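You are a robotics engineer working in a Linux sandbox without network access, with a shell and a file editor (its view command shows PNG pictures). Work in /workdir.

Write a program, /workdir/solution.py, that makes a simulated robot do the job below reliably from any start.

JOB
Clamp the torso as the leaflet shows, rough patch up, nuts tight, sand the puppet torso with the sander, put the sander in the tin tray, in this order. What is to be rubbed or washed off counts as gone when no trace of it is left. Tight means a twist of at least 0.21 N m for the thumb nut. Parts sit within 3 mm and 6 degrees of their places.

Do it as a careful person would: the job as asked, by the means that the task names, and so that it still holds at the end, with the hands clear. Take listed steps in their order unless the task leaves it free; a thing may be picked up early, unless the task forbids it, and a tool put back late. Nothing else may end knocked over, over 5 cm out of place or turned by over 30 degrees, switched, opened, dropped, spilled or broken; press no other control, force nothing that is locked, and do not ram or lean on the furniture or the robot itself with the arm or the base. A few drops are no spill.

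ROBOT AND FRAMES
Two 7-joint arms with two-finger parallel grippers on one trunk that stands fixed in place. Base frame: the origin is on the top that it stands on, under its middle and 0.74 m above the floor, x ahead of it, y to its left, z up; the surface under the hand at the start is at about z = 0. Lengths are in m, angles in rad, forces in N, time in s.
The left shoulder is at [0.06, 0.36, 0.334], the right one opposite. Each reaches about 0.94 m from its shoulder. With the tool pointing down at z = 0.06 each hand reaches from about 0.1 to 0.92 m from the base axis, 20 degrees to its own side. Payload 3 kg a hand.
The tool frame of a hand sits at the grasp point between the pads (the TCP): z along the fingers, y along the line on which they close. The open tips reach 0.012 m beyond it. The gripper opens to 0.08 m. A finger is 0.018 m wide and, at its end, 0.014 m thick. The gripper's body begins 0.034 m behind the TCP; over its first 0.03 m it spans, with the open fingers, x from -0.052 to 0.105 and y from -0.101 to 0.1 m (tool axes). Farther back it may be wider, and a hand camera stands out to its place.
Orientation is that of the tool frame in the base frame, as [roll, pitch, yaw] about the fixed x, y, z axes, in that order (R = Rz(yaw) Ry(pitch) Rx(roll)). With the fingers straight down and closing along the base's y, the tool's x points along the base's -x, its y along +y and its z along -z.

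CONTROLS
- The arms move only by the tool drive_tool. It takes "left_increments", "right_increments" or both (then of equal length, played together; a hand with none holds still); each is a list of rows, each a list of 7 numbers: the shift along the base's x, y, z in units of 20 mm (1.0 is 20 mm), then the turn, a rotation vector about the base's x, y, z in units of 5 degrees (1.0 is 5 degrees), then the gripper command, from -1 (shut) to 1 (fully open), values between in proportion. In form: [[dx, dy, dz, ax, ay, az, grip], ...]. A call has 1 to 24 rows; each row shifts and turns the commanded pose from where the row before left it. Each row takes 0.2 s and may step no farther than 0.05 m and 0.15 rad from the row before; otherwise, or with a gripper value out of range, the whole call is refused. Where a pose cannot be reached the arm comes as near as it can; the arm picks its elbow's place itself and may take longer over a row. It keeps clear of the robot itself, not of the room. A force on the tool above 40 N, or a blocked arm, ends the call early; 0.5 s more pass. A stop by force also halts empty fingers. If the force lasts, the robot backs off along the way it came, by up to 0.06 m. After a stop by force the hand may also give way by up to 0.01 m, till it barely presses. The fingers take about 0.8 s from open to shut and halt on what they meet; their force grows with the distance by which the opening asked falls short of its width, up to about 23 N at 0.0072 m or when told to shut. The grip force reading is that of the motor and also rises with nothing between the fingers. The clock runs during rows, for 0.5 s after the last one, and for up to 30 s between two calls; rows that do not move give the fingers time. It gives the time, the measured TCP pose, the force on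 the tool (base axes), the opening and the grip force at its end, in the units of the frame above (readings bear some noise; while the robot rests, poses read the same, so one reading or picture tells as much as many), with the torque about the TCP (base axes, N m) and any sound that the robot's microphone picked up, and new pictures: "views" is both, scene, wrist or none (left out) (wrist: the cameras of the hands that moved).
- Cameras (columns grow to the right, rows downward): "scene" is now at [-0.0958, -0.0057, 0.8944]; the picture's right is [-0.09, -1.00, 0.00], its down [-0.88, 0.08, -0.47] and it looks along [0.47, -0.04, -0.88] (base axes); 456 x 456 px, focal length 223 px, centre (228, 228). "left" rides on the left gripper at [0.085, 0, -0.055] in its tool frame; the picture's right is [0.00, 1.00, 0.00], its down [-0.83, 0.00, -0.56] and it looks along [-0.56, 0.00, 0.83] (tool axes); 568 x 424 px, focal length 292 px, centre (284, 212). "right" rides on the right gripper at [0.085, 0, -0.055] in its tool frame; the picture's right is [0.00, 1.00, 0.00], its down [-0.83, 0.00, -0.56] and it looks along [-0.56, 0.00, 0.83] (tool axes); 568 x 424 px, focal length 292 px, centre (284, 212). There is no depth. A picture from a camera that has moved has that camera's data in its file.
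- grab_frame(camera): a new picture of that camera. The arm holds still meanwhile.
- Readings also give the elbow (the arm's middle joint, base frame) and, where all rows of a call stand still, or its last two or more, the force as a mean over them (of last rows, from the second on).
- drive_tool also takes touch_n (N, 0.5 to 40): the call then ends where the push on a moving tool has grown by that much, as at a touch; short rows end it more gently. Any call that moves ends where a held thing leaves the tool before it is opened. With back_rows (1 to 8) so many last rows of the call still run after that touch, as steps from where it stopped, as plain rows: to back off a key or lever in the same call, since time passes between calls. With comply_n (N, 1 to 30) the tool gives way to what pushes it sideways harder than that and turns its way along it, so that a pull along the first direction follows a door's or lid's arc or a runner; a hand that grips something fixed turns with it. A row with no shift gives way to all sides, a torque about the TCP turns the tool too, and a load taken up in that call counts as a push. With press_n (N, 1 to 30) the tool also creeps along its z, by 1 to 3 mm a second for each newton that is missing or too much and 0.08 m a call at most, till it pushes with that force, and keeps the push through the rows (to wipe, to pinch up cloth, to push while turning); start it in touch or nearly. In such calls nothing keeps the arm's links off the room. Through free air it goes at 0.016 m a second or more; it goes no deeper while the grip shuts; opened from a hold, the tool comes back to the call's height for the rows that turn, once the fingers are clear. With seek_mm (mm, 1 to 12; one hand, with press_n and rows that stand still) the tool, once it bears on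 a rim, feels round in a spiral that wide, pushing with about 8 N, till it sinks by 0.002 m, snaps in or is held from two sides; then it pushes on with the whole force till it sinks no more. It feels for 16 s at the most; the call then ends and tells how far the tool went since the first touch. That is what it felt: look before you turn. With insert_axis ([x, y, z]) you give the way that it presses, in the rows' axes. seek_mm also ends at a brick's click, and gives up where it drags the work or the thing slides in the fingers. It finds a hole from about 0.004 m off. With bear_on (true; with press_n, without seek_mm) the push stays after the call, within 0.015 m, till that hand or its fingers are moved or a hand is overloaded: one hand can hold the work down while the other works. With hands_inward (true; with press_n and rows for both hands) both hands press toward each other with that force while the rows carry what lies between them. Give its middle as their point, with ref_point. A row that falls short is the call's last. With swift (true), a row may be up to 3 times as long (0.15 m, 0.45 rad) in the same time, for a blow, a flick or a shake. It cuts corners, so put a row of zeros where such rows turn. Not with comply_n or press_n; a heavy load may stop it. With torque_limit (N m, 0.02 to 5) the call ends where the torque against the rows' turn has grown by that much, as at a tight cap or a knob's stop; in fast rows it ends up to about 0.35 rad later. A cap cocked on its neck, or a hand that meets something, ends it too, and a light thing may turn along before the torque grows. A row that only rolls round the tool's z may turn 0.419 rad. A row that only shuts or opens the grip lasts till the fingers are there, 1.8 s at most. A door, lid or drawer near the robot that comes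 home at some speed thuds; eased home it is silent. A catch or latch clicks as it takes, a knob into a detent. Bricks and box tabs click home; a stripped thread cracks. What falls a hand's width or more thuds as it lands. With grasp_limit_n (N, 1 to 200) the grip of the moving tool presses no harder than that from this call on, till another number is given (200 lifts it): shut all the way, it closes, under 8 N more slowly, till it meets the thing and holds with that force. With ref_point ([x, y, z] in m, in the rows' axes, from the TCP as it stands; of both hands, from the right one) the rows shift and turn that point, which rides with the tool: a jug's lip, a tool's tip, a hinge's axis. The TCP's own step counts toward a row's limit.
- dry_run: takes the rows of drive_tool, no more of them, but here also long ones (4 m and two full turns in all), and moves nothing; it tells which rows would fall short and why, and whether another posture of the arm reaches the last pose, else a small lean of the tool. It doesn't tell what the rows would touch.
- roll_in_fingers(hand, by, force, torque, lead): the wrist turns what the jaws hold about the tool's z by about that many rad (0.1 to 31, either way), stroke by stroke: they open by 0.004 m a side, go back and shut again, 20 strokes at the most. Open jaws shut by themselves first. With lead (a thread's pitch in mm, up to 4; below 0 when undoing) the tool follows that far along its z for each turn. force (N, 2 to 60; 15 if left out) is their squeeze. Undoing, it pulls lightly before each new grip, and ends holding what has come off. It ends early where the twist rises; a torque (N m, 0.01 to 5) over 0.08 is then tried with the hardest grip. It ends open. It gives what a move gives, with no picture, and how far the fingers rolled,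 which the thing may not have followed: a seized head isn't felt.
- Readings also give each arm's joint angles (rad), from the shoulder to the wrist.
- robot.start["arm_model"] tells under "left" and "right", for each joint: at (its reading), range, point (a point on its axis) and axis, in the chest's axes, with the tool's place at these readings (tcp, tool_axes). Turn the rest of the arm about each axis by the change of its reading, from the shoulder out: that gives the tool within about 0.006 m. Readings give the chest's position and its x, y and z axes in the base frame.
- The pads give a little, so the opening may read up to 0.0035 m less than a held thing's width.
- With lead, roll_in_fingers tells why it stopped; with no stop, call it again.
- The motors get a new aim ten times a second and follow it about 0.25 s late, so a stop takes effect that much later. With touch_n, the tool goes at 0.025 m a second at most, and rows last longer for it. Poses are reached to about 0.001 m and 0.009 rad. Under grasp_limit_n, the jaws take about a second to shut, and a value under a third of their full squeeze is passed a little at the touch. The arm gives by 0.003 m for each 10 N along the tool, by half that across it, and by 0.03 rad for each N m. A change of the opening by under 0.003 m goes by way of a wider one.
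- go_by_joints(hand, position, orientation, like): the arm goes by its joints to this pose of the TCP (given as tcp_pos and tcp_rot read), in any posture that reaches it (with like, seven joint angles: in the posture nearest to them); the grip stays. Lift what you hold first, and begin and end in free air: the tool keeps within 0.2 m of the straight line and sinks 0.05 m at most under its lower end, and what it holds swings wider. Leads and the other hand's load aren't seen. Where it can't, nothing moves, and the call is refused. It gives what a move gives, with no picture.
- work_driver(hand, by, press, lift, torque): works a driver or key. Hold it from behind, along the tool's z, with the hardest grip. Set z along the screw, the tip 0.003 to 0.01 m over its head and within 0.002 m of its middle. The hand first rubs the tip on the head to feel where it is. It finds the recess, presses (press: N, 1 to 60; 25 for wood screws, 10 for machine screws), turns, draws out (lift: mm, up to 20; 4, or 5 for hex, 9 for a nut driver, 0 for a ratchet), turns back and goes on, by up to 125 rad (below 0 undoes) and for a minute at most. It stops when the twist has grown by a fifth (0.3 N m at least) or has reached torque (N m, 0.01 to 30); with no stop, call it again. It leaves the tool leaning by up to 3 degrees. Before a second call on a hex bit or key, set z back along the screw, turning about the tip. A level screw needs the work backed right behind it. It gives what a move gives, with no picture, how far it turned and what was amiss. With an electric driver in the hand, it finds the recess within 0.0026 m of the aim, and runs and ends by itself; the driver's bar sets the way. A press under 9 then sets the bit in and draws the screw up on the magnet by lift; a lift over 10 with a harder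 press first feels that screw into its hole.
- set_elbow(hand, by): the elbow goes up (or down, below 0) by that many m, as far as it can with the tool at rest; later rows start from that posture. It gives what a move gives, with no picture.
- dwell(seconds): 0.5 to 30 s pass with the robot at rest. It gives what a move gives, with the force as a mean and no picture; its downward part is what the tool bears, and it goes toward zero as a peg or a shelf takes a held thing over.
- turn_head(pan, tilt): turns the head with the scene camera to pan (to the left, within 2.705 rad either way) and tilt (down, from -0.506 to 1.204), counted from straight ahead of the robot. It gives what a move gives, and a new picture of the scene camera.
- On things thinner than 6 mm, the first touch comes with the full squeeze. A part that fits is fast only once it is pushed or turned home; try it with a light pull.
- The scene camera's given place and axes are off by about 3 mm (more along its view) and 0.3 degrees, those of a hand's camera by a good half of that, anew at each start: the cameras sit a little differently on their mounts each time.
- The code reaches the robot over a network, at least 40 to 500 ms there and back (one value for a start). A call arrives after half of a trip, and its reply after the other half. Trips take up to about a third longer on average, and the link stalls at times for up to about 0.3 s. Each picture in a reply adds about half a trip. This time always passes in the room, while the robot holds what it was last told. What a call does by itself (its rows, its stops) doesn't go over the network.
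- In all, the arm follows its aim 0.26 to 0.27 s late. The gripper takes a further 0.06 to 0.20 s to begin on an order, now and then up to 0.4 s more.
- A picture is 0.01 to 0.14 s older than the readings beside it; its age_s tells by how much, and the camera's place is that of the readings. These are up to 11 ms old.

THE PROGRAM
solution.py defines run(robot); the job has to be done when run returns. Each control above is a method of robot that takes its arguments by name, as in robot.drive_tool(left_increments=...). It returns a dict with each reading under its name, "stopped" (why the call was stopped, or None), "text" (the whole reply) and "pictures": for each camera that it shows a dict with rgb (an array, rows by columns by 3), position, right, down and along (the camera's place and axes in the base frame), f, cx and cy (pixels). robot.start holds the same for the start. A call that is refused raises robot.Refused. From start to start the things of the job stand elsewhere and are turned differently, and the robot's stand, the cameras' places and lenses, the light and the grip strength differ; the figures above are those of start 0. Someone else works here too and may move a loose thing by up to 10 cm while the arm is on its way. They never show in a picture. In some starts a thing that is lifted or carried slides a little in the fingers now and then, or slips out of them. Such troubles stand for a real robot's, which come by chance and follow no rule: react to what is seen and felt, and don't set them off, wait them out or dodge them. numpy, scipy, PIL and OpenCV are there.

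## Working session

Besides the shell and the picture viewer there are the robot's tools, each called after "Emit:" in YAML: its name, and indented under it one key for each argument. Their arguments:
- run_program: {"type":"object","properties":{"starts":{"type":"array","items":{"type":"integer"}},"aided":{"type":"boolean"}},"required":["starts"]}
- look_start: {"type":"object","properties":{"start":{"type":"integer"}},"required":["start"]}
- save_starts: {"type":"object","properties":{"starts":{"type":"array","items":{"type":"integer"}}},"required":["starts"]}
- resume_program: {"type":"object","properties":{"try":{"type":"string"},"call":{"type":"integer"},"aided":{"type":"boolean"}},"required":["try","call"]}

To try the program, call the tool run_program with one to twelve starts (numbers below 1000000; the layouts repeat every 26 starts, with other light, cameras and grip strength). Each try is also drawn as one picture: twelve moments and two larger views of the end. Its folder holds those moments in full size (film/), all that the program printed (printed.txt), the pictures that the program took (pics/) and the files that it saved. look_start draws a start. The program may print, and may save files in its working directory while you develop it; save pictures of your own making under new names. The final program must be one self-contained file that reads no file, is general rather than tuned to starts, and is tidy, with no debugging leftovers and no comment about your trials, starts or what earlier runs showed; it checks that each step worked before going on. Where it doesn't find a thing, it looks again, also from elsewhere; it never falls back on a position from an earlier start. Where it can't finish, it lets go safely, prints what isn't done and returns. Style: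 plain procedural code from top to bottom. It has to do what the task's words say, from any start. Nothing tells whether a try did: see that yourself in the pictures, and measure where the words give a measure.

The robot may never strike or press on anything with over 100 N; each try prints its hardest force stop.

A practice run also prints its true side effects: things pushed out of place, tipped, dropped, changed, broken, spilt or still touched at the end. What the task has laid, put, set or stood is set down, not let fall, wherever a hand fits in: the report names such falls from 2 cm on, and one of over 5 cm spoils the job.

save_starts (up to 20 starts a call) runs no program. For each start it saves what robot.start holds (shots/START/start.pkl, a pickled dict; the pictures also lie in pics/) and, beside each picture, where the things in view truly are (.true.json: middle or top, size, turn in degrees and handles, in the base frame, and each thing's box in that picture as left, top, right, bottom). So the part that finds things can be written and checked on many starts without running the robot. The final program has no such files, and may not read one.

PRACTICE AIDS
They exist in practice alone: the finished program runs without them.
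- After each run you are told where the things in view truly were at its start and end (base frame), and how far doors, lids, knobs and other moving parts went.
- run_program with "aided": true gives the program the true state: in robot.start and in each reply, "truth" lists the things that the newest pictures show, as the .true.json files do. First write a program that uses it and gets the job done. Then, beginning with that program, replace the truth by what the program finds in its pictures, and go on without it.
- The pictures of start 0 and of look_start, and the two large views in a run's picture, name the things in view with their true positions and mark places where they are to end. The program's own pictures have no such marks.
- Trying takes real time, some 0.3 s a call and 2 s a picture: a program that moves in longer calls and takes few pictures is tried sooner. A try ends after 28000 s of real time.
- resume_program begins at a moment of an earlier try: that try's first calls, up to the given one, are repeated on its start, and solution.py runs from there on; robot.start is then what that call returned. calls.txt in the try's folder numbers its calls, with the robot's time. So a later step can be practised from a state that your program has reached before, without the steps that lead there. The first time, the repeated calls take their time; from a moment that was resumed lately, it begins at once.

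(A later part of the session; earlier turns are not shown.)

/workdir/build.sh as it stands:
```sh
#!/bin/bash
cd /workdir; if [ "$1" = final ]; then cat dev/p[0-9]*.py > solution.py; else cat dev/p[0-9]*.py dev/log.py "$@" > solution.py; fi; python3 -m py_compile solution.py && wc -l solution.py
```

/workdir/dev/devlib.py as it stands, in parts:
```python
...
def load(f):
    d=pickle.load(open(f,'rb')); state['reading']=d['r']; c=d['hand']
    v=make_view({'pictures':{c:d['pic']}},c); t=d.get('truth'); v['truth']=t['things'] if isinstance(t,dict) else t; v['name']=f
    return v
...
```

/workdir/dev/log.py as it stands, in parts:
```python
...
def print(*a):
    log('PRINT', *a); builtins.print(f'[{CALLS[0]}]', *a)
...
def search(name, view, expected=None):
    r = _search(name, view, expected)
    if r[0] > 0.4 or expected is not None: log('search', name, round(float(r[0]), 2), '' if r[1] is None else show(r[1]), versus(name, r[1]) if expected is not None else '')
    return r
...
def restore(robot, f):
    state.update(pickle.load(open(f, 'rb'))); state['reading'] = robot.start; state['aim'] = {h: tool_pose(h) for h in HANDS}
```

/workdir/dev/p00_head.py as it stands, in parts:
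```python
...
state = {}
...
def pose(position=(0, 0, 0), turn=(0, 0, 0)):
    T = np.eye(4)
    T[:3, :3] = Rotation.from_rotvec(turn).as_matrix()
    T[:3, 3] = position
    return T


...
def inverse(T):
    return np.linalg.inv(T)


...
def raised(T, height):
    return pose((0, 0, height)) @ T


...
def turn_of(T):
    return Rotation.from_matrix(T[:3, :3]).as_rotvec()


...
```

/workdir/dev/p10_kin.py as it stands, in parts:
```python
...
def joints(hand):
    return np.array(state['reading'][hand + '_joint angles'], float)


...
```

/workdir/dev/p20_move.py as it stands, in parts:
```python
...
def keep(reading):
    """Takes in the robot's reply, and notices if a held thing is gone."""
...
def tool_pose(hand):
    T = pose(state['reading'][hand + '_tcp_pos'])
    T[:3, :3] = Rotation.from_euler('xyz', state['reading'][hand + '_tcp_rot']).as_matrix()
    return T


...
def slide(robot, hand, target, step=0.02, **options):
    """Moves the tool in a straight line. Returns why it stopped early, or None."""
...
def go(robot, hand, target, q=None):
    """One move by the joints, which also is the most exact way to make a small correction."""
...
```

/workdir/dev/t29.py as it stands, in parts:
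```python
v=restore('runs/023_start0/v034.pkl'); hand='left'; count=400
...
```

```bash
cd /workdir; for r in 024_start0 028_start1 028_start5; do echo $r; grep -E "roll_|seek|=====.*(tight|nut)" runs/$r/log.txt | sed "s/'//g; s/the twist at the wrist //" | cut -c1-200; done
```

```text
024_start0
[122] ===== screw on the first nut t 178.0 cpu 26
[145]   drive r {press_n: 5, seek_mm: 3} [315.8  -3.3  99.8] F [0.8 0.1 0. ] gap 31.2 stopped in row 4 (right hand): it sank and bears again, or is held from two sides
[147]   roll_ r {by: 20, torque: 0.32} [315.4  -3.4  97. ] F [ 0.4  0.5 -0.2] gap 48.5 fingers rolled: 19.548 / strokes: 7
[148]   roll_ r {by: 20, torque: 0.32} [315.5  -4.   94.7] F [ 0.4 -0.5  0.3] gap 48.5 fingers rolled: 15.708 / strokes: 6
[149]   roll_ r {by: 20, torque: 0.32} [315.5  -3.5  94.4] F [ 0.3 -0.4 -0.8] gap 48.8 fingers rolled: 2.618 / strokes: 3 / stopped: rose to the torque asked for
[150] ===== screw on the second nut t 382.4 cpu 29
[203]   drive l {press_n: 5, seek_mm: 3} [396.4 -17.7  99.7] F [-0.1 -0.8 -0.6] gap 30.9 stopped in row 4 (left hand): it sank and bears again, or is held from two sides
[205]   roll_ l {by: 20, torque: 0.32} [398.3 -17.   96.7] F [ 0.6  0.1 -0.4] gap 48.0 fingers rolled: 19.722 / strokes: 7
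[206]   roll_ l {by: 20, torque: 0.32} [398.2 -16.9  94.1] F [-0.6  0.1 -0.3] gap 48.0 fingers rolled: 15.708 / strokes: 6
[207]   roll_ l {by: 20, torque: 0.32} [398.3 -17.1  94.1] F [-0.3  0.3 -0.1] gap 48.0 fingers rolled: 1.466 / strokes: 3 / stopped: rose to the torque asked for
[208] ===== tighten the first nut t 636.2 cpu 46
[216]   roll_ r {by: 20, torque: 0.32} [315.2  -3.5  92.9] F [-0.2 -1.2  0.2] gap 48.4 fingers rolled: 2.042 / strokes: 3 / stopped: rose to the torque asked for
[217] ===== tighten the second nut t 679.6 cpu 47
[222]   roll_ r {by: 20, torque: 0.32} [398.6 -16.6  95.4] F [ 0.   0.1 -0.3] gap 48.8 fingers rolled: 4.451 / strokes: 4 / stopped: rose to the torque asked for
028_start1
[152] ===== start the first nut t 251.5 cpu 44
[193]   drive l {press_n: 5, seek_mm: 3} [225.3 -79.1  99.8] F [-0.1 -1.1  1.3] gap 31.0 stopped in row 4 (left hand): it sank and bears again, or is held from two sides
[194] ===== run the first nut down t 337.4 cpu 71
[195]   roll_ l {by: 20, torque: 0.32} [225.5 -79.3  97.4] F [-0.8  0.5  0.2] gap 48.6 fingers rolled: 15.708 / strokes: 6
[196]   roll_ l {by: 20, torque: 0.32} [225.3 -79.5  94.9] F [ 0.6  1.1 -0.7] gap 48.6 fingers rolled: 15.708 / strokes: 6
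[197]   roll_ l {by: 20, torque: 0.32} [225.7 -79.1  94.8] F [-0.3  0.1 -0.4] gap 48.1 fingers rolled: 6.458 / strokes: 5 / stopped: rose to the torque asked for
[200] ===== start the second nut t 515.5 cpu 71
[232]   drive l {press_n: 5, seek_mm: 3} [294.  -30.2  99.7] F [0.7 0.1 0.6] gap 31.0 stopped in row 4 (left hand): it sank and bears again, or is held from two sides
[233] ===== run the second nut down t 560.4 cpu 74
[234]   roll_ l {by: 20, torque: 0.32} [293.8 -30.6  95.8] F [ 0.5  0.2 -0.3] gap 48.4 fingers rolled: 20.001 / strokes: 7
[235]   roll_ l {by: 20, torque: 0.32} [294.  -29.3  94.8] F [ 0.2 -0.1 -0.7] gap 48.3 fingers rolled: 15.882 / strokes: 6
[236]   roll_ l {by: 20, torque: 0.32} [294.1 -29.5  95.3] F [-0.3  0.3  0.5] gap 48.6 fingers rolled: 3.194 / strokes: 5 / stopped: rose to the torque asked for
[239] ===== tighten the first nut t 737.4 cpu 74
[247]   roll_ l {by: 4, torque: 0.45} [225.  -79.5  95.4] F [-0.4 -0.9 -0.3] gap 48.0 fingers rolled: 3.997 / strokes: 3
[248]   roll_ l {by: 20, torque: 0.32} [225.8 -79.7  97.4] F [-0.1 -0.1  0.5] gap 48.1 fingers rolled: 4.241 / strokes: 7 / stopped: rose to the torque asked for
[251] ===== tighten the second nut t 829.1 cpu 75
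[259]   roll_ l {by: 4, torque: 0.45} [293.6 -31.2  94.1] F [ 0.3 -0.4 -0.1] gap 48.3 fingers rolled: 3.997 / strokes: 3
[260]   roll_ l {by: 20, torque: 0.32} [293.5 -30.6  96.3] F [-0.1 -0.2  0.5] gap 47.9 fingers rolled: 3.665 / strokes: 4 / stopped: rose to the torque asked for
028_start5
[179] ===== start the first nut t 303.0 cpu 44
[199]   drive r {press_n: 5, seek_mm: 3} [275.9 -79.4  99.7] F [ 0.7  0.8 -0.2] gap 30.7 stopped in row 4 (right hand): it sank and bears again, or is held from two sides
[200] ===== run the first nut down t 339.9 cpu 47
[201]   roll_ r {by: 20, torque: 0.32} [275.7 -79.6  95.7] F [ 0.7 -0.3 -0.6] gap 47.9 fingers rolled: 18.5 / strokes: 7
[202]   roll_ r {by: 20, torque: 0.32} [275.5 -79.3  93.9] F [0.6 0.7 0.9] gap 47.9 fingers rolled: 15.708 / strokes: 6
[203]   roll_ r {by: 20, torque: 0.32} [276.1 -80.1  94.9] F [-0.6 -0.2 -0.6] gap 47.5 fingers rolled: 6.37 / strokes: 5 / stopped: rose to the torque asked for
[206] ===== start the second nut t 522.2 cpu 48
[235]   drive r {press_n: 5, seek_mm: 3} [344.6 -29.6  99.9] F [0.8 1.1 0.1] gap 30.7 stopped in row 4 (right hand): it sank and bears again, or is held from two sides
[236] ===== run the second nut down t 565.9 cpu 53
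[237]   roll_ r {by: 20, torque: 0.32} [343.4 -29.9  94.9] F [-1.1  0.  -0.7] gap 48.3 fingers rolled: 19.199 / strokes: 7
[238]   roll_ r {by: 20, torque: 0.32} [343.5 -29.8  91. ] F [0.2 0.  0. ] gap 48.3 fingers rolled: 15.708 / strokes: 6
[239]   roll_ r {by: 20, torque: 0.32} [343.4 -30.4  90.2] F [0.6 0.  0.3] gap 48.2 fingers rolled: 1.606 / strokes: 4 / stopped: rose to the torque asked for
[242] ===== tighten the first nut t 738.0 cpu 54
[252]   roll_ l {by: 4, torque: 0.45} [279.1 -79.6  93.1] F [ 0.6 -0.3  0.8] gap 48.3 fingers rolled: 3.997 / strokes: 2
[253]   roll_ l {by: 20, torque: 0.32} [275.9 -79.6  94.7] F [-0.3  0.3  0. ] gap 48.0 fingers rolled: 3.752 / strokes: 7 / stopped: rose to the torque asked for
[256] ===== tighten the second nut t 819.1 cpu 54
[266]   roll_ r {by: 4, torque: 0.45} [346.3 -29.6  93.1] F [ 0.5 -0.4  0. ] gap 48.5 fingers rolled: 3.997 / strokes: 3
[267]   roll_ r {by: 20, torque: 0.32} [343.9 -30.6  95.3] F [0.4 0.4 0. ] gap 49.0 fingers rolled: 4.887 / strokes: 4 / stopped: rose to the torque asked for
```

```bash
cd /workdir; cut -c1-260 runs/028_start4/log.txt | awk -F'[][]' '($2>=10 && $2<=50)' | grep -v "search.*r.*\] $" | head -60; echo; cut -c1-260 runs/028_start6/log.txt | awk '/lay the torso/{f=1} f' | head -50
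```

```text
[10]   go_by r  [ 479.3 -333.6  335.4] F [-0.6 -0.9  0.4] gap 79.8 
[12] v003 right
[12] ===== put the cradle on the studs t 22.6 cpu 17
[12] best_grasp cradle n=4 cost 1.8 left
[13]   go_by r  [ 361.8 -566.6  715.6] F [-0.1 -0.3 -1.1] gap 79.8 
[14]   go_by l  [275.1 -79.7 199.9] F [-0.1 -0.7  0.1] gap 80.0 
[16] v004 left
[17]   go_by l  [296.6 -69.1 198.4] F [-0.5 -0.6  0.1] gap 80.0 
[19] v005 left
[20]   go_by l  [279.4 -85.8 199.6] F [-0.7  0.9 -0.1] gap 80.0 
[22] v006 left
[22] calibrate left 0.85 jig [286.5 -91.    0. ] r[  0.    0.  -54.1] cam [-1.5  0.3 -0. ] r[-0.   0.1  0.1]
[23]   go_by l  [ 158.7 -120.3  170.8] F [ 0.4 -0.2 -0.2] gap 80.0 
[24]   drive l  [ 158.7 -120.3  170.8] F [-0.5  0.2 -0.1] gap 43.9 
[26] v007 left
[26] search cradle 1.0 [137.4 -93.3   0. ] r[ 0.   0.  38.9] err [0.4 0.7 0. ] yaw 39/-141.0 tilt 0/0
[27]   go_by l  [ 159.6 -121.3   81.3] F [-0.4 -0.4 -0.3] gap 43.9 
[29] v008 left
[30]   drive l {'touch_n': 6} [ 160.1 -121.2   57.9] F [-1.2 -0.2  0.8] gap 43.9 stopped in row 7 (left hand): TOUCH
[30] PRINT Setback in "put the cradle on the studs": the hand met something on its way down to the cradle
[31]   drive l  [ 160.  -121.   144.7] F [ 0.1  0.4 -0.5] gap 43.9 
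[31] best_grasp cradle n=4 cost 1.8 left
[32]   go_by l  [ 159.5 -120.7  170.8] F [ 0.6 -0.3  0.2] gap 43.9 
[33]   drive l  [ 159.2 -120.9  170.7] F [ 0.2  0.9 -0.3] gap 43.9 
[35] v009 left
[35] search cradle 1.0 [137.1 -93.3   0. ] r[  -0.    -0.  -141.2] err [0.1 0.7 0. ] yaw -141/-141.0 tilt 0/0
[36]   go_by l  [ 159.4 -121.2   81. ] F [-0.8  0.2  0.3] gap 43.9 
[38] v010 left
[39]   drive l {'touch_n': 6} [ 160.1 -121.4   57.3] F [-0.7 -0.3  0. ] gap 43.9 stopped in row 7 (left hand): TOUCH
[39] PRINT Setback in "put the cradle on the studs": the hand met something on its way down to the cradle
[40]   drive l  [ 159.5 -120.9  146.2] F [ 1.  -0.2 -0.1] gap 43.9 
[40] best_grasp cradle n=4 cost 1.8 left
[41]   go_by l  [ 160.  -121.3  170.8] F [0.7 0.5 0.6] gap 43.9 
[42]   drive l  [ 159.8 -121.3  170.7] F [-0.6 -0.3 -0.5] gap 43.9 
[44] v011 left
[44] search cradle 1.0 [137. -93.   0.] r[  -0.    -0.  -141.2] err [0. 1. 0.] yaw -141/-141.0 tilt 0/0
[45]   go_by l  [ 159.7 -121.    81. ] F [-0.4  0.3 -0.7] gap 43.9 
[47] v012 left
[48]   drive l {'touch_n': 6} [ 159.5 -120.9   57.4] F [0.3 0.7 0. ] gap 43.9 stopped in row 7 (left hand): TOUCH
[48] PRINT Setback in "put the cradle on the studs": the hand met something on its way down to the cradle
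[49]   drive l  [ 159.5 -121.8  145.6] F [ 0.4 -0.3 -0.2] gap 43.9 
[49] best_grasp cradle n=4 cost 1.8 left
[50]   go_by l  [ 159.2 -121.4  170.8] F [-0.1 -0.2 -0.5] gap 43.9 

[52] ===== lay the torso in the cradle t 110.3 cpu 23
[52] best_grasp torso n=2 cost 15.9 left
[52] best_grasp torso n=900 cost 2.5 left
[53]   go_by r  [437.5  70.9 410. ] F [-0.4  0.1  0.1] gap 39.0 
[54]   go_by r  [ 418.7 -430.6  716. ] F [-0.5 -0.9  0.3] gap 39.0 
[55]   go_by l  [455.3 195.3 157.1] F [-0.7  1.4  0.4] gap 80.0 
[56]   drive l  [455.5 195.2 157.2] F [-0.3 -0.2 -0.6] gap 80.0 
[58] v015 left
[58] search torso 0.89 [429.3 238.6  27.6] r[ 10.3  -4.7 120.6] err [ 0.3 -0.4 -2.4] yaw 121/121.0 tilt 9/9
[59]   go_by l  [455.8 194.6  67.4] F [-0.3 -0.4 -0.3] gap 80.0 
[61] v016 left
[62]   drive l {'touch_n': 6} [455.9 194.3  22.3] F [ 0.1 -0.2 -0.6] gap 80.0 
[63]   go_by l  [455.9 194.3  22.5] F [-0.1  0.1 -0.5] gap 80.0 
[64]   drive l  [455.6 194.7  22.4] F [-0.5 -0.3 -0.2] gap 49.5 
[64] PRINT Setback in "lay the torso in the cradle": the fingers did not close on the torso
[65]   drive l  [455.6 194.7  22.4] F [-0.2 -0.3  0.1] gap 63.6 
[66]   drive l  [454.8 193.4 144.6] F [0.3 0.7 0. ] gap 63.6 
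[66] best_grasp torso n=2 cost 15.2 left
[66] best_grasp torso n=900 cost 2.1 left
[67]   go_by l  [455.2 194.7 157.5] F [ 0.9 -0.3 -0.5] gap 63.6 
[68]   drive l  [455.4 194.5 157.6] F [ 0.2 -0.4 -0.2] gap 79.9 
[70] v017 left
[70] search torso 0.93 [420.1 230.7  27.3] r[ 10.5  -4.7 134.2] err [ 0.1 -0.3 -2.7] yaw 135/135.0 tilt 9/9
[70] best_grasp torso n=2 cost 15.3 left
[70] best_grasp torso n=900 cost 1.1 left
[71]   go_by l  [454.6 195.  160.5] F [-0.5 -0.2 -0.3] gap 79.9 
[72]   drive l  [454.6 195.  160.5] F [ 0.4  0.3 -0.1] gap 79.9 
[74] v018 left
[74] search torso 0.93 [421.1 231.8  26.9] r[ 11.   -4.1 134.2] err [ 1.1  0.8 -3.1] yaw 135/135.0 tilt 9/9
[75]   go_by l  [456.1 196.1  69.8] F [ 0.5 -1.  -1. ] gap 79.9 
[77] v019 left
[78]   drive l {'touch_n': 6} [455.3 195.8  25.9] F [ 0.4  0.6 -0.3] gap 79.9 
[79]   go_by l  [455.4 195.9  26.1] F [0.4 0.  0.3] gap 79.9 
[80]   drive l  [455.5 196.   26. ] F [0.8 0.4 0.1] gap 49.6 
[80] PRINT Setback in "lay the torso in the cradle": the fingers did not close on the torso
[81]   drive l  [455.6 196.1  26. ] F [ 0.5 -0.1  0.5] gap 63.7 
[82]   drive l  [455.4 196.2 145.3] F [0.2 0.6 1. ] gap 63.7 
[82] best_grasp torso n=2 cost 14.5 left
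[82] best_grasp torso n=900 cost 1.2 left
[83]   go_by l  [452.7 200.2 161.4] F [-0.6  0.6  0.7] gap 63.7 
[84]   drive l  [452.6 199.5 161.2] F [ 0.4  0.  -0.1] gap 77.4 
[86] v020 left
[86] search torso 0.65 [421.2 231.   27.5] r[ 11.2  -3.8 136.4] err [ 1.2  1.  -2.5] yaw 137/137.0 tilt 9/9
[87]   go_by l  [454.3 200.2  71.4] F [ 0.3 -0.7 -0.5] gap 77.4 
[89] v021 left
[90]   drive l {'touch_n': 6} [454.7 200.9  26.3] F [-0.8 -0.4 -0.8] gap 77.4 
[91]   go_by l  [453.7 199.8  26.8] F [0.2 0.6 0.2] gap 77.4 
[92]   drive l  [453.7 199.9  26.7] F [ 1.  -0.3 -0.7] gap 49.5 
[92] PRINT Setback in "lay the torso in the cradle": the fingers did not close on the torso
[93]   drive l  [453.7 199.9  26.7] F [-0.6 -0.5 -0.3] gap 63.5 
```

```bash
cd /workdir; ls runs/028_start3/state*; sed -n 434,440p runs/028_start3/calls.txt; cat > dev/r2.py <<'EOF'
def run(robot):
    restore(robot, '/workdir/runs/028_start3/state96.pk'); hand = 'right'; state['opening'][hand] = 0
    np.set_printoptions(precision=1, suppress=True)
    P = builtins.print
    T0 = raised(tool_pose(hand), 0.002); P(joints(hand) * 100)
    def rel(): T = tool_pose(hand); return np.r_[(T[:3, 3] - T0[:3, 3]) * 1000, np.degrees(turn_of(T @ inverse(T0)))]
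    for d in [(0, 0), (0, 0), (0, 0), (1, 0), (0, 1), (0, 0), (0.5, 0), (1, 0), (1.5, 0), (0, 0)]:
        go(robot, hand, pose((d[0] / 1000, d[1] / 1000, 0)) @ T0); a = rel(); keep(robot.dwell(seconds=0.5)); P('go', d, a, rel()[:3])
    for k in range(3):
        go(robot, hand, raised(T0, 0.02)); go(robot, hand, T0); P('from above', rel())
    for d in [(0, 0), (0, 0), (1, 0), (0, 1), (0, 0), (0.5, 0), (1, 0), (1.5, 0), (0, 0)]:
        slide(robot, hand, pose((d[0] / 1000, d[1] / 1000, 0)) @ T0); a = rel(); keep(robot.dwell(seconds=0.5)); P('slide', d, a, rel()[:3])
EOF
./build.sh dev/r2.py
```

```text
runs/028_start3/state0.pk
runs/028_start3/state10.pk
runs/028_start3/state501.pk
runs/028_start3/state540.pk
runs/028_start3/state546.pk
runs/028_start3/state571.pk
runs/028_start3/state577.pk
runs/028_start3/state603.pk
runs/028_start3/state618.pk
runs/028_start3/state634.pk
runs/028_start3/state67.pk
runs/028_start3/state96.pk
434 685.1 s dwell
435 685.2 s grab_frame
436 686.5 s go_by_joints
437 687.5 s dwell
438 687.6 s grab_frame
439 688.9 s go_by_joints
440 690.0 s dwell
1482 solution.py
```

Emit:
resume_program:
  try: "028_start3"
  call: 438

```text
start 3: the program ran to its end; ended at 725 s after 44 calls; force stops 0; side effects: jig bar is still touched; picture: runs/034_start3/film.png
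truly, at the start (base frame, m): waist cradle middle [0.183, 0.121, 0.017], turned 30.0 degrees; puppet torso middle [0.342, 0.308, 0.023], turned -79.0 degrees; clamp bar middle [0.108, -0.203, 0.013], turned -123.0 degrees; sander middle [0.342, -0.258, 0.016], turned -27.0 degrees; jig tray top [0.31, -0.416, 0.004], turned -60.0 degrees; leaflet middle [0.554, -0.13, 0.133], turned -99.0 degrees; torso rest middle [0.435, 0.186, 0.014], turned -99.0 degrees
truly, at the end (base frame, m): waist cradle middle [0.286, -0.01, 0.035], turned -99.0 degrees; puppet torso middle [0.278, -0.057, 0.052], turned -99.0 degrees; clamp bar middle [0.285, -0.009, 0.11], turned 80.0 degrees; thumb nut middle [0.134, -0.124, 0.009], turned 1.0 degrees; jig tray top [0.31, -0.416, 0.004], turned -60.0 degrees; torso rest middle [0.435, 0.186, 0.014], turned -99.0 degrees; leaflet middle [0.554, -0.13, 0.133], turned -99.0 degrees; tin tray middle [0.31, -0.416, 0.009], turned -60.0 degrees
[  66.8    1.2   40.8  271.7   -5.2   41.2 -184.7]
go (0, 0) [-0.2 -0.1  0.   0.  -0.  -0. ] [-0.1  0.   0.2]
go (0, 0) [-0.1  0.   0.2  0.  -0.  -0. ] [-0.1  0.   0.2]
go (0, 0) [-0.1  0.   0.2  0.  -0.  -0. ] [-0.1  0.   0.2]
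go (1, 0) [ 1.   0.3  0.   0.  -0.  -0. ] [1.  0.2 0. ]
go (0, 1) [ 0.   1.2 -0.1  0.  -0.  -0. ] [ 0.   1.1 -0.1]
go (0, 0) [-0.1  0.  -0.6  0.  -0.  -0. ] [-0.1  0.1 -0.6]
go (0.5, 0) [-0.1  0.1 -0.6  0.  -0.  -0. ] [-0.1  0.1 -0.6]
go (1, 0) [ 0.9  0.  -0.4  0.  -0.  -0. ] [ 0.8 -0.1 -0.4]
go (1.5, 0) [ 0.8 -0.1 -0.4  0.  -0.  -0. ] [ 0.8 -0.1 -0.4]
go (0, 0) [-0.3 -0.1  0.4  0.  -0.  -0. ] [-0.3  0.   0.4]
from above [ 0.1  0.1 -0.1  0.  -0.  -0. ]
from above [ 0.3  0.   0.4  0.  -0.  -0. ]
from above [ 0.1  0.3 -0.1  0.  -0.  -0. ]
slide (0, 0) [ 0.   0.3  0.   0.  -0.  -0. ] [0.  0.3 0. ]
slide (0, 0) [ 0.1  0.3  0.   0.  -0.  -0. ] [0.1 0.3 0. ]
slide (1, 0) [ 1.3 -1.  -0.2  0.  -0.  -0. ] [ 1.3 -0.9 -0.1]
slide (0, 1) [ 0.2  0.5 -0.3  0.  -0.  -0. ] [ 0.2  0.4 -0.4]
slide (0, 0) [ 0.2 -0.5  0.1  0.  -0.  -0. ] [ 0.2 -0.3  0. ]
slide (0.5, 0) [ 1.1 -0.5  0.7  0.  -0.  -0. ] [ 1.  -0.5  0.7]
slide (1, 0) [ 1.  -0.5  0.7  0.  -0.  -0. ] [ 1.  -0.5  0.7]
slide (1.5, 0) [ 2.2 -0.5  0.5  0.  -0.  -0. ] [ 2.1 -0.6  0.4]
slide (0, 0) [ 1.   0.8  0.5  0.  -0.  -0. ] [1.  0.6 0.4]
```

```bash
cd /workdir; cut -c1-260 runs/028_start5/log.txt | awk '/===== sand/{f=1} f' | grep -v dwell | head -70; grep -h "patch_shows" runs/028_start{1,5}/log.txt runs/024_start0/log.txt
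```

```text
[270] ===== sand the rough patch t 903.5 cpu 56
[270] best_grasp sander n=2 cost 7.1 left
[270] best_grasp sander n=900 cost 1.5 left
[271]   go_by r  [ 457.7 -488.6  297.4] F [-0.8  0.2 -0.2] gap 49.0 
[272]   go_by r  [ 362.6 -566.2  716.3] F [-0.2  0.4  1. ] gap 49.0 
[273]   go_by l  [ 212.1 -212.8  155.7] F [-0.5 -1.   0.1] gap 48.0 
[274]   drive l  [ 212.2 -212.8  155.3] F [0.6 0.4 0.2] gap 60.8 
[276] v065 left
[276] search sander 0.99 [ 208.  -215.5    0. ] r[  0.    0.  125.4] err [-2.  -1.5 -0.3] yaw 125/126.0 tilt 0/0
[277]   go_by l  [ 210.2 -213.9   66.1] F [ 0.3 -0.1  0.7] gap 60.8 
[279] v066 left
[280]   drive l {'touch_n': 6} [ 208.4 -214.3   20.3] F [-0.1 -0.5 -0.3] gap 60.8 
[281]   go_by l  [ 209.5 -214.6   20.6] F [-0.2  0.9  0.8] gap 60.8 
[282]   drive l  [ 209.4 -214.5   20.7] F [-0.5  0.3 -0.6] gap 40.6 
[283]   drive l  [ 208.9 -212.9  139.5] F [ 0.1  0.1 -0.5] gap 41.1 
[284] PRINT Setback in "sand the rough patch": the sander slipped out of the fingers
[285]   drive l  [ 208.8 -214.2  139.6] F [-0.6  0.3  0.2] gap 14.1 
[286]   drive l  [ 208.8 -214.   145.9] F [0.2 0.3 0.4] gap 14.1 
[287]   go_by l  [ 258.7 -101.1  205.5] F [0.4 0.3 0.3] gap 14.1 
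[288]   go_by l  [ 205.6 -185.3  275.4] F [0.2 0.8 0.3] gap 14.1 
[290] v067 left
[290] search sander 0.94 [ 213.3 -210.9    0. ] r[  0.    0.  -53.8] 
[290] best_grasp sander n=2 cost 6.4 left
[290] best_grasp sander n=900 cost 1.5 left
[291]   go_by l  [ 328.  -175.2  377.2] F [ 0.4 -0.5 -0.6] gap 14.1 
[292]   go_by l  [ 210.8 -213.   153.7] F [ 0.7 -0.6 -0.3] gap 14.1 
[293]   drive l  [ 210.8 -212.9  154.2] F [ 0.3  1.  -0.8] gap 61.4 
[295] v068 left
[295] search sander 0.88 [ 206.1 -216.     0. ] r[  0.   0. -56.] err [-7.9 -5.  -0.2] yaw -56/124.0 tilt 0/0
[296]   go_by l  [ 203.5 -217.7   64.4] F [ 0.5  0.7 -0.6] gap 61.4 
[298] v069 left
[299]   drive l  [ 203.3 -217.1  134.8] F [ 0.2  0.1 -0.2] gap 61.4 
[299] best_grasp sander n=2 cost 8.0 left
[299] best_grasp sander n=900 cost 1.4 left
[300]   go_by l  [ 215.6 -209.9  156.7] F [-0.3 -0.2  0.6] gap 61.4 
[301]   drive l  [ 215.5 -210.1  156.8] F [-0.1 -0.2  0.2] gap 60.4 
[303] v070 left
[303] search sander 0.86 [ 213.9 -210.5    0. ] r[  0.    0.  -56.3] err [-0.1  0.5 -0.3] yaw -56/124.0 tilt 0/0
[304]   go_by l  [ 222.5 -204.3   66.5] F [ 0.4  1.  -0.5] gap 60.4 
[306] v071 left
[307]   drive l {'touch_n': 6} [ 222.1 -204.2   21.5] F [ 0.3 -0.1  1. ] gap 60.4 
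[308]   go_by l  [ 222.5 -205.1   21.7] F [ 0.7 -0.5  0.3] gap 60.4 
[309]   drive l  [ 222.5 -205.1   21.5] F [ 0.6 -0.3  0.7] gap 40.4 
[310]   drive l  [ 222.5 -205.6  141.8] F [ 1.   0.3 -0.3] gap 40.4 
[312] v072 left
[312] load sander 0.95 moved [ 0.2 -0.6 -0.5] r[-1.1  0.2 -0.4] err [-0.5 -0.4  0.4] yaw -56/124.0 tilt 0/0
[312] best_grasp sander n=2 cost 2.9 left
[312] best_grasp sander n=2 cost 0.8 right
[312] best_grasp sander n=2 cost 2.9 right
[312] best_grasp sander n=2 cost 2.0 right
[312] best_grasp sander n=2 cost 0.8 right
[312] best_grasp sander n=2 cost 3.8 left
[312] best_grasp sander n=2 cost 2.9 left
[312] best_grasp sander n=2 cost 3.3 left
[313]   go_by l  [ 459.  -227.9  140.8] F [ 0.4 -0.6  0.3] gap 40.4 
[315] v073 left
[315] load sander 0.97 moved [ 1.  -0.1 -0.4] r[0.3 0.3 0.1] err [-0.7 -0.7  0.6] yaw 76/-104.0 tilt 1/1
[316]   go_by l  [ 460.6 -228.9   33.9] F [-0.4 -0.5 -0.9] gap 40.4 
[317]   drive l {'touch_n': 3} [ 460.5 -228.    21.9] F [1.1 0.  0.5] gap 40.4 stopped in row 6 (left hand): TOUCH
[318]   drive l  [ 460.4 -228.    21.9] F [-0.6  0.2 -0.1] gap 54.9 
[319]   drive l  [ 460.8 -226.8  141.4] F [ 0.2 -0.5 -0.7] gap 54.9 
[319] best_grasp sander n=2 cost 1.5 right
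[320]   go_by l  [ 487.  -136.   606.4] F [-0.3  0.8  0.7] gap 54.9 
[321]   go_by l  [403.2 234.3 716.6] F [0.  0.4 0.2] gap 54.9 
[322]   go_by r  [ 470.1 -230.4  155.9] F [-0.6  0.2  0.2] gap 49.0 
[323]   drive r  [ 470.3 -230.5  156.1] F [-0.1 -0.3 -0.2] gap 59.8 
[325] v074 right
[325] search sander 0.97 [ 470.4 -230.5    0. ] r[ 0.  0. 76.] err [ 0.4 -0.5 -0.3] yaw 76/-104.0 tilt 0/0
[326]   go_by r  [ 471.1 -230.8   66.3] F [-0.1 -0.3  0.1] gap 59.8 
[328] v075 right
[312] patch_shows True [ 18.4  75.1 124.3]
[320] patch_shows False [0.  5.  8.2]
[328] patch_shows False [ 0.   6.5 12.1]
[336] patch_shows False [ 0.3  6.9 13.5]
[345] patch_shows True [ 15.9  70.2 129.1]
[353] patch_shows False [ 0.   9.2 14.1]
[361] patch_shows False [ 0.2  9.  13.5]
[369] patch_shows False [0.  4.2 9.9]
```

```bash
cd /workdir; for s in 1 2 3 5; do echo == $s; grep -h " load " runs/028_start$s/log.txt | python3 -c "
import sys,re
for l in sys.stdin:
    m=re.search(r'moved \[(.*?)\] r\[(.*?)\]',l); v=[abs(float(x)) for x in (m[1]+' '+m[2]).split()]
    sh=float(re.search(r' ([0-9.]+) moved',l)[1])
    if max(v[:3])>1.2 or max(v[3:])>1.2 or 0<sh<0.75: print(l.strip())
"; done
```

```text
== 1
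[39] load cradle 0.97 moved [ 0.9 -1.9  0.3] r[-0.2  0.1 -0.1] err [-0.3  1.5 -0.1] yaw -54/-54.0 tilt 0/0
[77] load torso 0.94 moved [-0.8  2.3  0.3] r[13.1  0.2 -2.5] err [ 0.1 -1.1  1.6] yaw 173/173.0 tilt 8/8
[106] load torso 0.87 moved [ 2.7 -0.3 -0.7] r[-0.8 -6.5 -0.1] err [-0.6 -0.8  0.2] yaw 78/78.0 tilt 2/3
[109] load torso 0.85 moved [ 1.5  0.5 -0. ] r[-0.  -0.1  0.1] err [-0.4 -0.2  0.3] yaw -54/-54.0 tilt 0/0
[144] load bar 0.76 moved [ 1.3 -1.4  0.7] r[-0.1  0.3  0.2] err [ 0.3  1.8 -0.3] yaw 126/126.0 tilt 0/0
[279] load sander 0.88 moved [ 0.4  0.9 -2.4] r[-2.   0.3  0.1] err [-1.  -1.2  0.4] yaw 69/-111.0 tilt 5/5
[284] load sander 0.89 moved [ 1.2 -1.6 -0.9] r[ 0.1 -2.9  0.8] err [-0.1 -1.5  1.3] yaw -49/132.0 tilt 3/1
[339] load sander 0.77 moved [-2.1 -0.   0.3] r[0.4 1.  0. ] err [ 1.1 -3.2  0.5] yaw -157/23.0 tilt 1/0
== 2
[86] load torso 0.73 moved [2.2 0.2 0. ] r[-0.3 -0.  -0.2] err [ 0.3 -0.2  0.1] yaw 125/125.0 tilt 12/13
[89] load torso 0.79 moved [ 2.6 -1.3  1.1] r[ 0.1 -0.7 -0.4] err [ 1.3  1.6 -0.1] yaw -54/-54.0 tilt 1/1
[92] load torso 0.93 moved [ 3.9 -0.2  0.3] r[-0.2 -2.7  0.5] err [1.  0.6 0.6] yaw -55/-55.0 tilt 3/3
[164] load torso 0.78 moved [ 2.8 -1.5  0.5] r[-0.9 -0.5 -0.5] err [0.9 1.7 0.3] yaw -62/-62.0 tilt 4/4
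[197] load bar 0.94 moved [-0.   0.6  0.5] r[-0.2 -4.5 -0.2] err [ 0.1 -0.9  0.5] yaw 62/-118.0 tilt 5/5
[201] load bar 0.92 moved [-0.3 -0.1  0.2] r[ 0.2 -3.2  0.2] err [ 0.3  0.1 -0. ] yaw 126/-54.0 tilt 3/3
== 3
[52] load cradle 0.97 moved [-0.3  1.4  0.4] r[ 0.1 -0.1 -0.1] err [ 0.4 -1.1  0.3] yaw 81/-99.0 tilt 0/0
[80] load torso 0.82 moved [9.8 0.7 1.1] r[-0.1 -9.1 -0.1] err [-0.4 -0.7  0.8] yaw -79/-79.0 tilt 5/5
[408] load bar 0.96 moved [-1.3 -0.4  2.3] r[ 0.5 -0.5  0.8] err [ 0.7  0.2 -3.7] yaw -137/-137.0 tilt 1/1
[631] load sander 0.82 moved [ 1.5  0.1 -0.4] r[-0.2 -1.2  0.1] err [-0.3 -0.  -0.1] yaw -53/-53.0 tilt 1/0
== 5
[42] load cradle 0.96 moved [0.5 0.3 0.5] r[ 0.1 -2.5 -0.1] err [-1.7 -1.3 -0.2] yaw 125/-54.0 tilt 2/2
[57] load cradle 0.96 moved [-0.2 -0.2 -0.2] r[-0.2  3.4  0. ] err [-1.7 -0.9  0. ] yaw 126/-54.0 tilt 3/4
[96] load torso 0.85 moved [ 2.8 -0.7  0.2] r[-0.5 -0.2  0.2] err [1.1 0.1 0.3] yaw -84/-84.0 tilt 1/1
[372] load sander 0.78 moved [ 1.6 -0.  -0.4] r[-0.1 -1.  -0.4] err [0.2 0.9 0.3] yaw 11/-169.0 tilt 1/0
```

```bash
cd /workdir; for r in 025 026 027; do echo == $r; cut -c1-190 runs/${r}_start0/printed.txt | head -40; done; python3 - <<'EOF'
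import pickle,glob
for s in range(1,7):
    g={}
    for f in sorted(glob.glob(f'runs/028_start{s}/v*.pkl')):
        d=pickle.load(open(f,'rb')); h=d['hand']
        if d['state']['held']: g.setdefault(h,[]).append(d['r'][h+'_gripper_force'])
    print(s,{h:(min(v),max(v)) for h,v in g.items()})
EOF
```

```text
== 025
[-0.016  0.063  0.356  2.075 -0.358  1.379 -1.021] (-29.0, [0.398, -0.017, 0.086], 0)
Traceback (most recent call last):
  File "solution.py", line 1440, in run
    drive(robot, hand, [(np.zeros(3), UP * back / 8)] * 8); builtins.print(joints(hand), nut_yaw(robot, hand))
    ~~~~~^^^^^^^^^^^^^^^^^^^^^^^^^^^^^^^^^^^^^^^^^^^^^^^^^
  File "solution.py", line 236, in drive
    stopped = keep(robot.drive_tool(**{hand + '_increments': np.array(rows).tolist()}, **options))['stopped']
                   ~~~~~~~~~~~~~~~~^^^^^^^^^^^^^^^^^^^^^^^^^^^^^^^^^^^^^^^^^^^^^^^^^^^^^^^^^^^^^^
Refused: row 1 steps farther than a row can; nothing moved
== 026
[-0.016  0.063  0.356  2.075 -0.358  1.379 -1.021] (-29.0, [0.398, -0.017, 0.086], 0)
True
0 -119 [0.09, 0.18, -0.04] [0.9, -0.6, 0.5] 0.031 22.8 -29.0 []
1 -126 [-0.05, -0.13, 0.1] [-0.9, 1.2, 1.3] 0.0311 23.2  []
2 -132 [-0.1, -0.01, 0.27] [3.5, 1.3, 0.2] 0.0311 22.9 -30.0 []
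3 -139 [0.12, 0.11, 0.25] [-1.0, -2.0, 0.6] 0.0311 23.0  []
4 -146 [-0.11, -0.15, 0.18] [0.2, -0.1, -0.9] 0.0311 23.4 -34.0 []
5 -153 [-0.14, -0.11, 0.09] [2.2, -2.0, -0.2] 0.0311 22.8  []
6 -160 [-0.15, -0.03, 0.3] [4.5, -2.2, -0.9] 0.0311 23.4 -34.0 []
7 -167 [0.14, -0.01, 0.24] [0.7, 0.3, 0.5] 0.0309 22.7  []
8 -174 [-0.01, 0.08, 0.14] [0.3, -3.7, 0.2] 0.0309 22.8 -35.0 []
9 179 [0.0, 0.11, 0.13] [2.5, -5.7, -0.5] 0.0311 23.3  []
10 173 [0.0, 0.0, 0.19] [2.3, -3.1, 0.2] 0.0311 23.4 -35.0 []
11 166 [-0.05, 0.08, 0.2] [0.4, -0.2, 0.7] 0.031 22.6  []
12 159 [-0.08, 0.02, -0.05] [0.8, 1.6, -2.1] 0.031 23.2 -35.0 []
13 152 [0.07, -0.11, 0.19] [-0.2, 2.8, -2.0] 0.0308 22.3  []
14 145 [-0.07, 0.06, 0.12] [0.5, 1.2, -1.0] 0.0312 22.3 -35.0 []
15 138 [-0.12, 0.11, 0.05] [3.6, 1.8, -0.1] 0.0312 22.8  []
16 131 [-0.14, 0.19, 0.24] [1.4, 3.4, -0.4] 0.0309 23.1 -36.0 []
17 125 [0.05, -0.12, 0.09] [0.8, -0.4, -1.6] 0.031 23.2  []
18 118 [0.03, -0.09, 0.14] [-0.6, 0.6, 0.1] 0.0313 22.8 -36.0 []
19 111 [0.09, -0.24, 0.16] [0.2, -1.8, -0.2] 0.0308 23.1  []
20 104 [-0.02, 0.19, 0.31] [0.9, 2.1, 0.2] 0.0308 23.4 -36.0 []
21 96 [0.0, 0.11, 0.2] [0.9, -1.3, 0.2] 0.0309 23.0  []
22 90 [-0.01, 0.31, 0.08] [-0.4, -2.0, 0.8] 0.031 23.8 -36.0 []
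23 83 [-0.06, -0.27, 0.27] [-0.6, 3.0, 0.3] 0.031 23.3  []
24 76 [0.02, -0.19, 0.03] [-1.6, 1.5, 2.1] 0.031 23.3 -37.0 []
25 69 [-0.01, 0.11, 0.13] [1.3, -0.3, -1.9] 0.0309 23.2  []
== 027
[-0.016  0.063  0.356  2.075 -0.358  1.379 -1.021] (-29.0, [0.398, -0.017, 0.086], 0)
True
start hand 121 nut -28.0 [0.05, -0.07, -0.06, -0.14] None []
back hand 178 nut 28.0 [-0.03, -0.02, -0.03, -0.03] None []
back hand -126 nut 85.0 [-0.01, 0.03, 0.04, -0.06] None []
slow 0.05 hand 178 nut 30.0 [0.01, -0.04, -0.02, -0.01] None []
slow 0.1 hand 139 nut -10.0 [-0.05, -0.05, -0.05, -0.03] stopped in row 18 (left hand): the torqu []
slow 0.1 hand 138 nut -11.0 [-0.03, -0.02, -0.04, -0.02] stopped in row 3 (left hand): the torque []
slow 0.15 hand 134 nut -15.0 [-0.09, -0.06, -0.05, -0.05] stopped in row 3 (left hand): the torque []
slow 0.2 hand 129 nut -19.0 [-0.13, -0.13, -0.08, 0.0] stopped in row 3 (left hand): the torque []
slow 0.3 hand 123 nut -25.0 [-0.07, -0.17, -0.07, -0.1] stopped in row 4 (left hand): the torque []
0.15 0.2 hand -105 nut -27.0 [-0.14, 0.0, -0.12, 0.06] stopped in row 2 (left hand): the torque []
0.15 0.3 hand -110 nut -31.0 [-0.24, -0.1, 0.04, -0.1] stopped in row 3 (left hand): the torque []
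0.15 0.4 hand -94 nut -32.0 [-0.06, 0.03, 0.15, 0.14] stopped in row 2 (left hand): the torque []
0.15 0.6 hand 72 nut -35.0 [0.14, 0.07, 0.09, 0.11] None []
0.4 0.4 hand -164 nut -36.0 [-0.06, -0.12, -0.04, 0.0] stopped in row 3 (left hand): the torque []
0.4 0.7 hand 80 nut -48.0 [0.01, 0.03, -0.03, -0.05] None []
['head pan, tilt: [-0.087, 1.08]', 'fingers rolled: 0.122', 'strokes: 2', 'stopped: the twist at the wrist rose to the torque asked for']
roll 0.32 hand 73 nut -48.0 [0.02, 0.0, -0.02, -0.03] the twist at the wrist rose to the torqu []
['chest axes: [[1.0, 0.0, 0.0], [0.0, 1.0, 0.0], [0.0, 0.0, 1.0]]', 'head pan, tilt: [-0.087, 1.08]', 'fingers rolled: 6.004', 'strokes: 3']
roll 0.45 hand -90 nut -48.0 [0.01, -0.02, 0.03, -0.04] None []
['head pan, tilt: [-0.087, 1.08]', 'fingers rolled: 3.543', 'strokes: 4', 'stopped: it turns too hard, or the strokes slip, at about 0.52 N m']
roll 0.6 hand 48 nut -49.0 [0.01, 0.01, -0.02, -0.02] it turns too hard, or the strokes slip,  []
1 {'left': (28.6, 29.7), 'right': (28.3, 29.9)}
2 {'left': (39.9, 40.4), 'right': (34.1, 39.9)}
3 {'right': (28.9, 32.3), 'left': (31.3, 32.6)}
4 {}
5 {'left': (28.6, 29.3), 'right': (28.5, 29.6)}
6 {'right': (35.7, 36.3)}
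```

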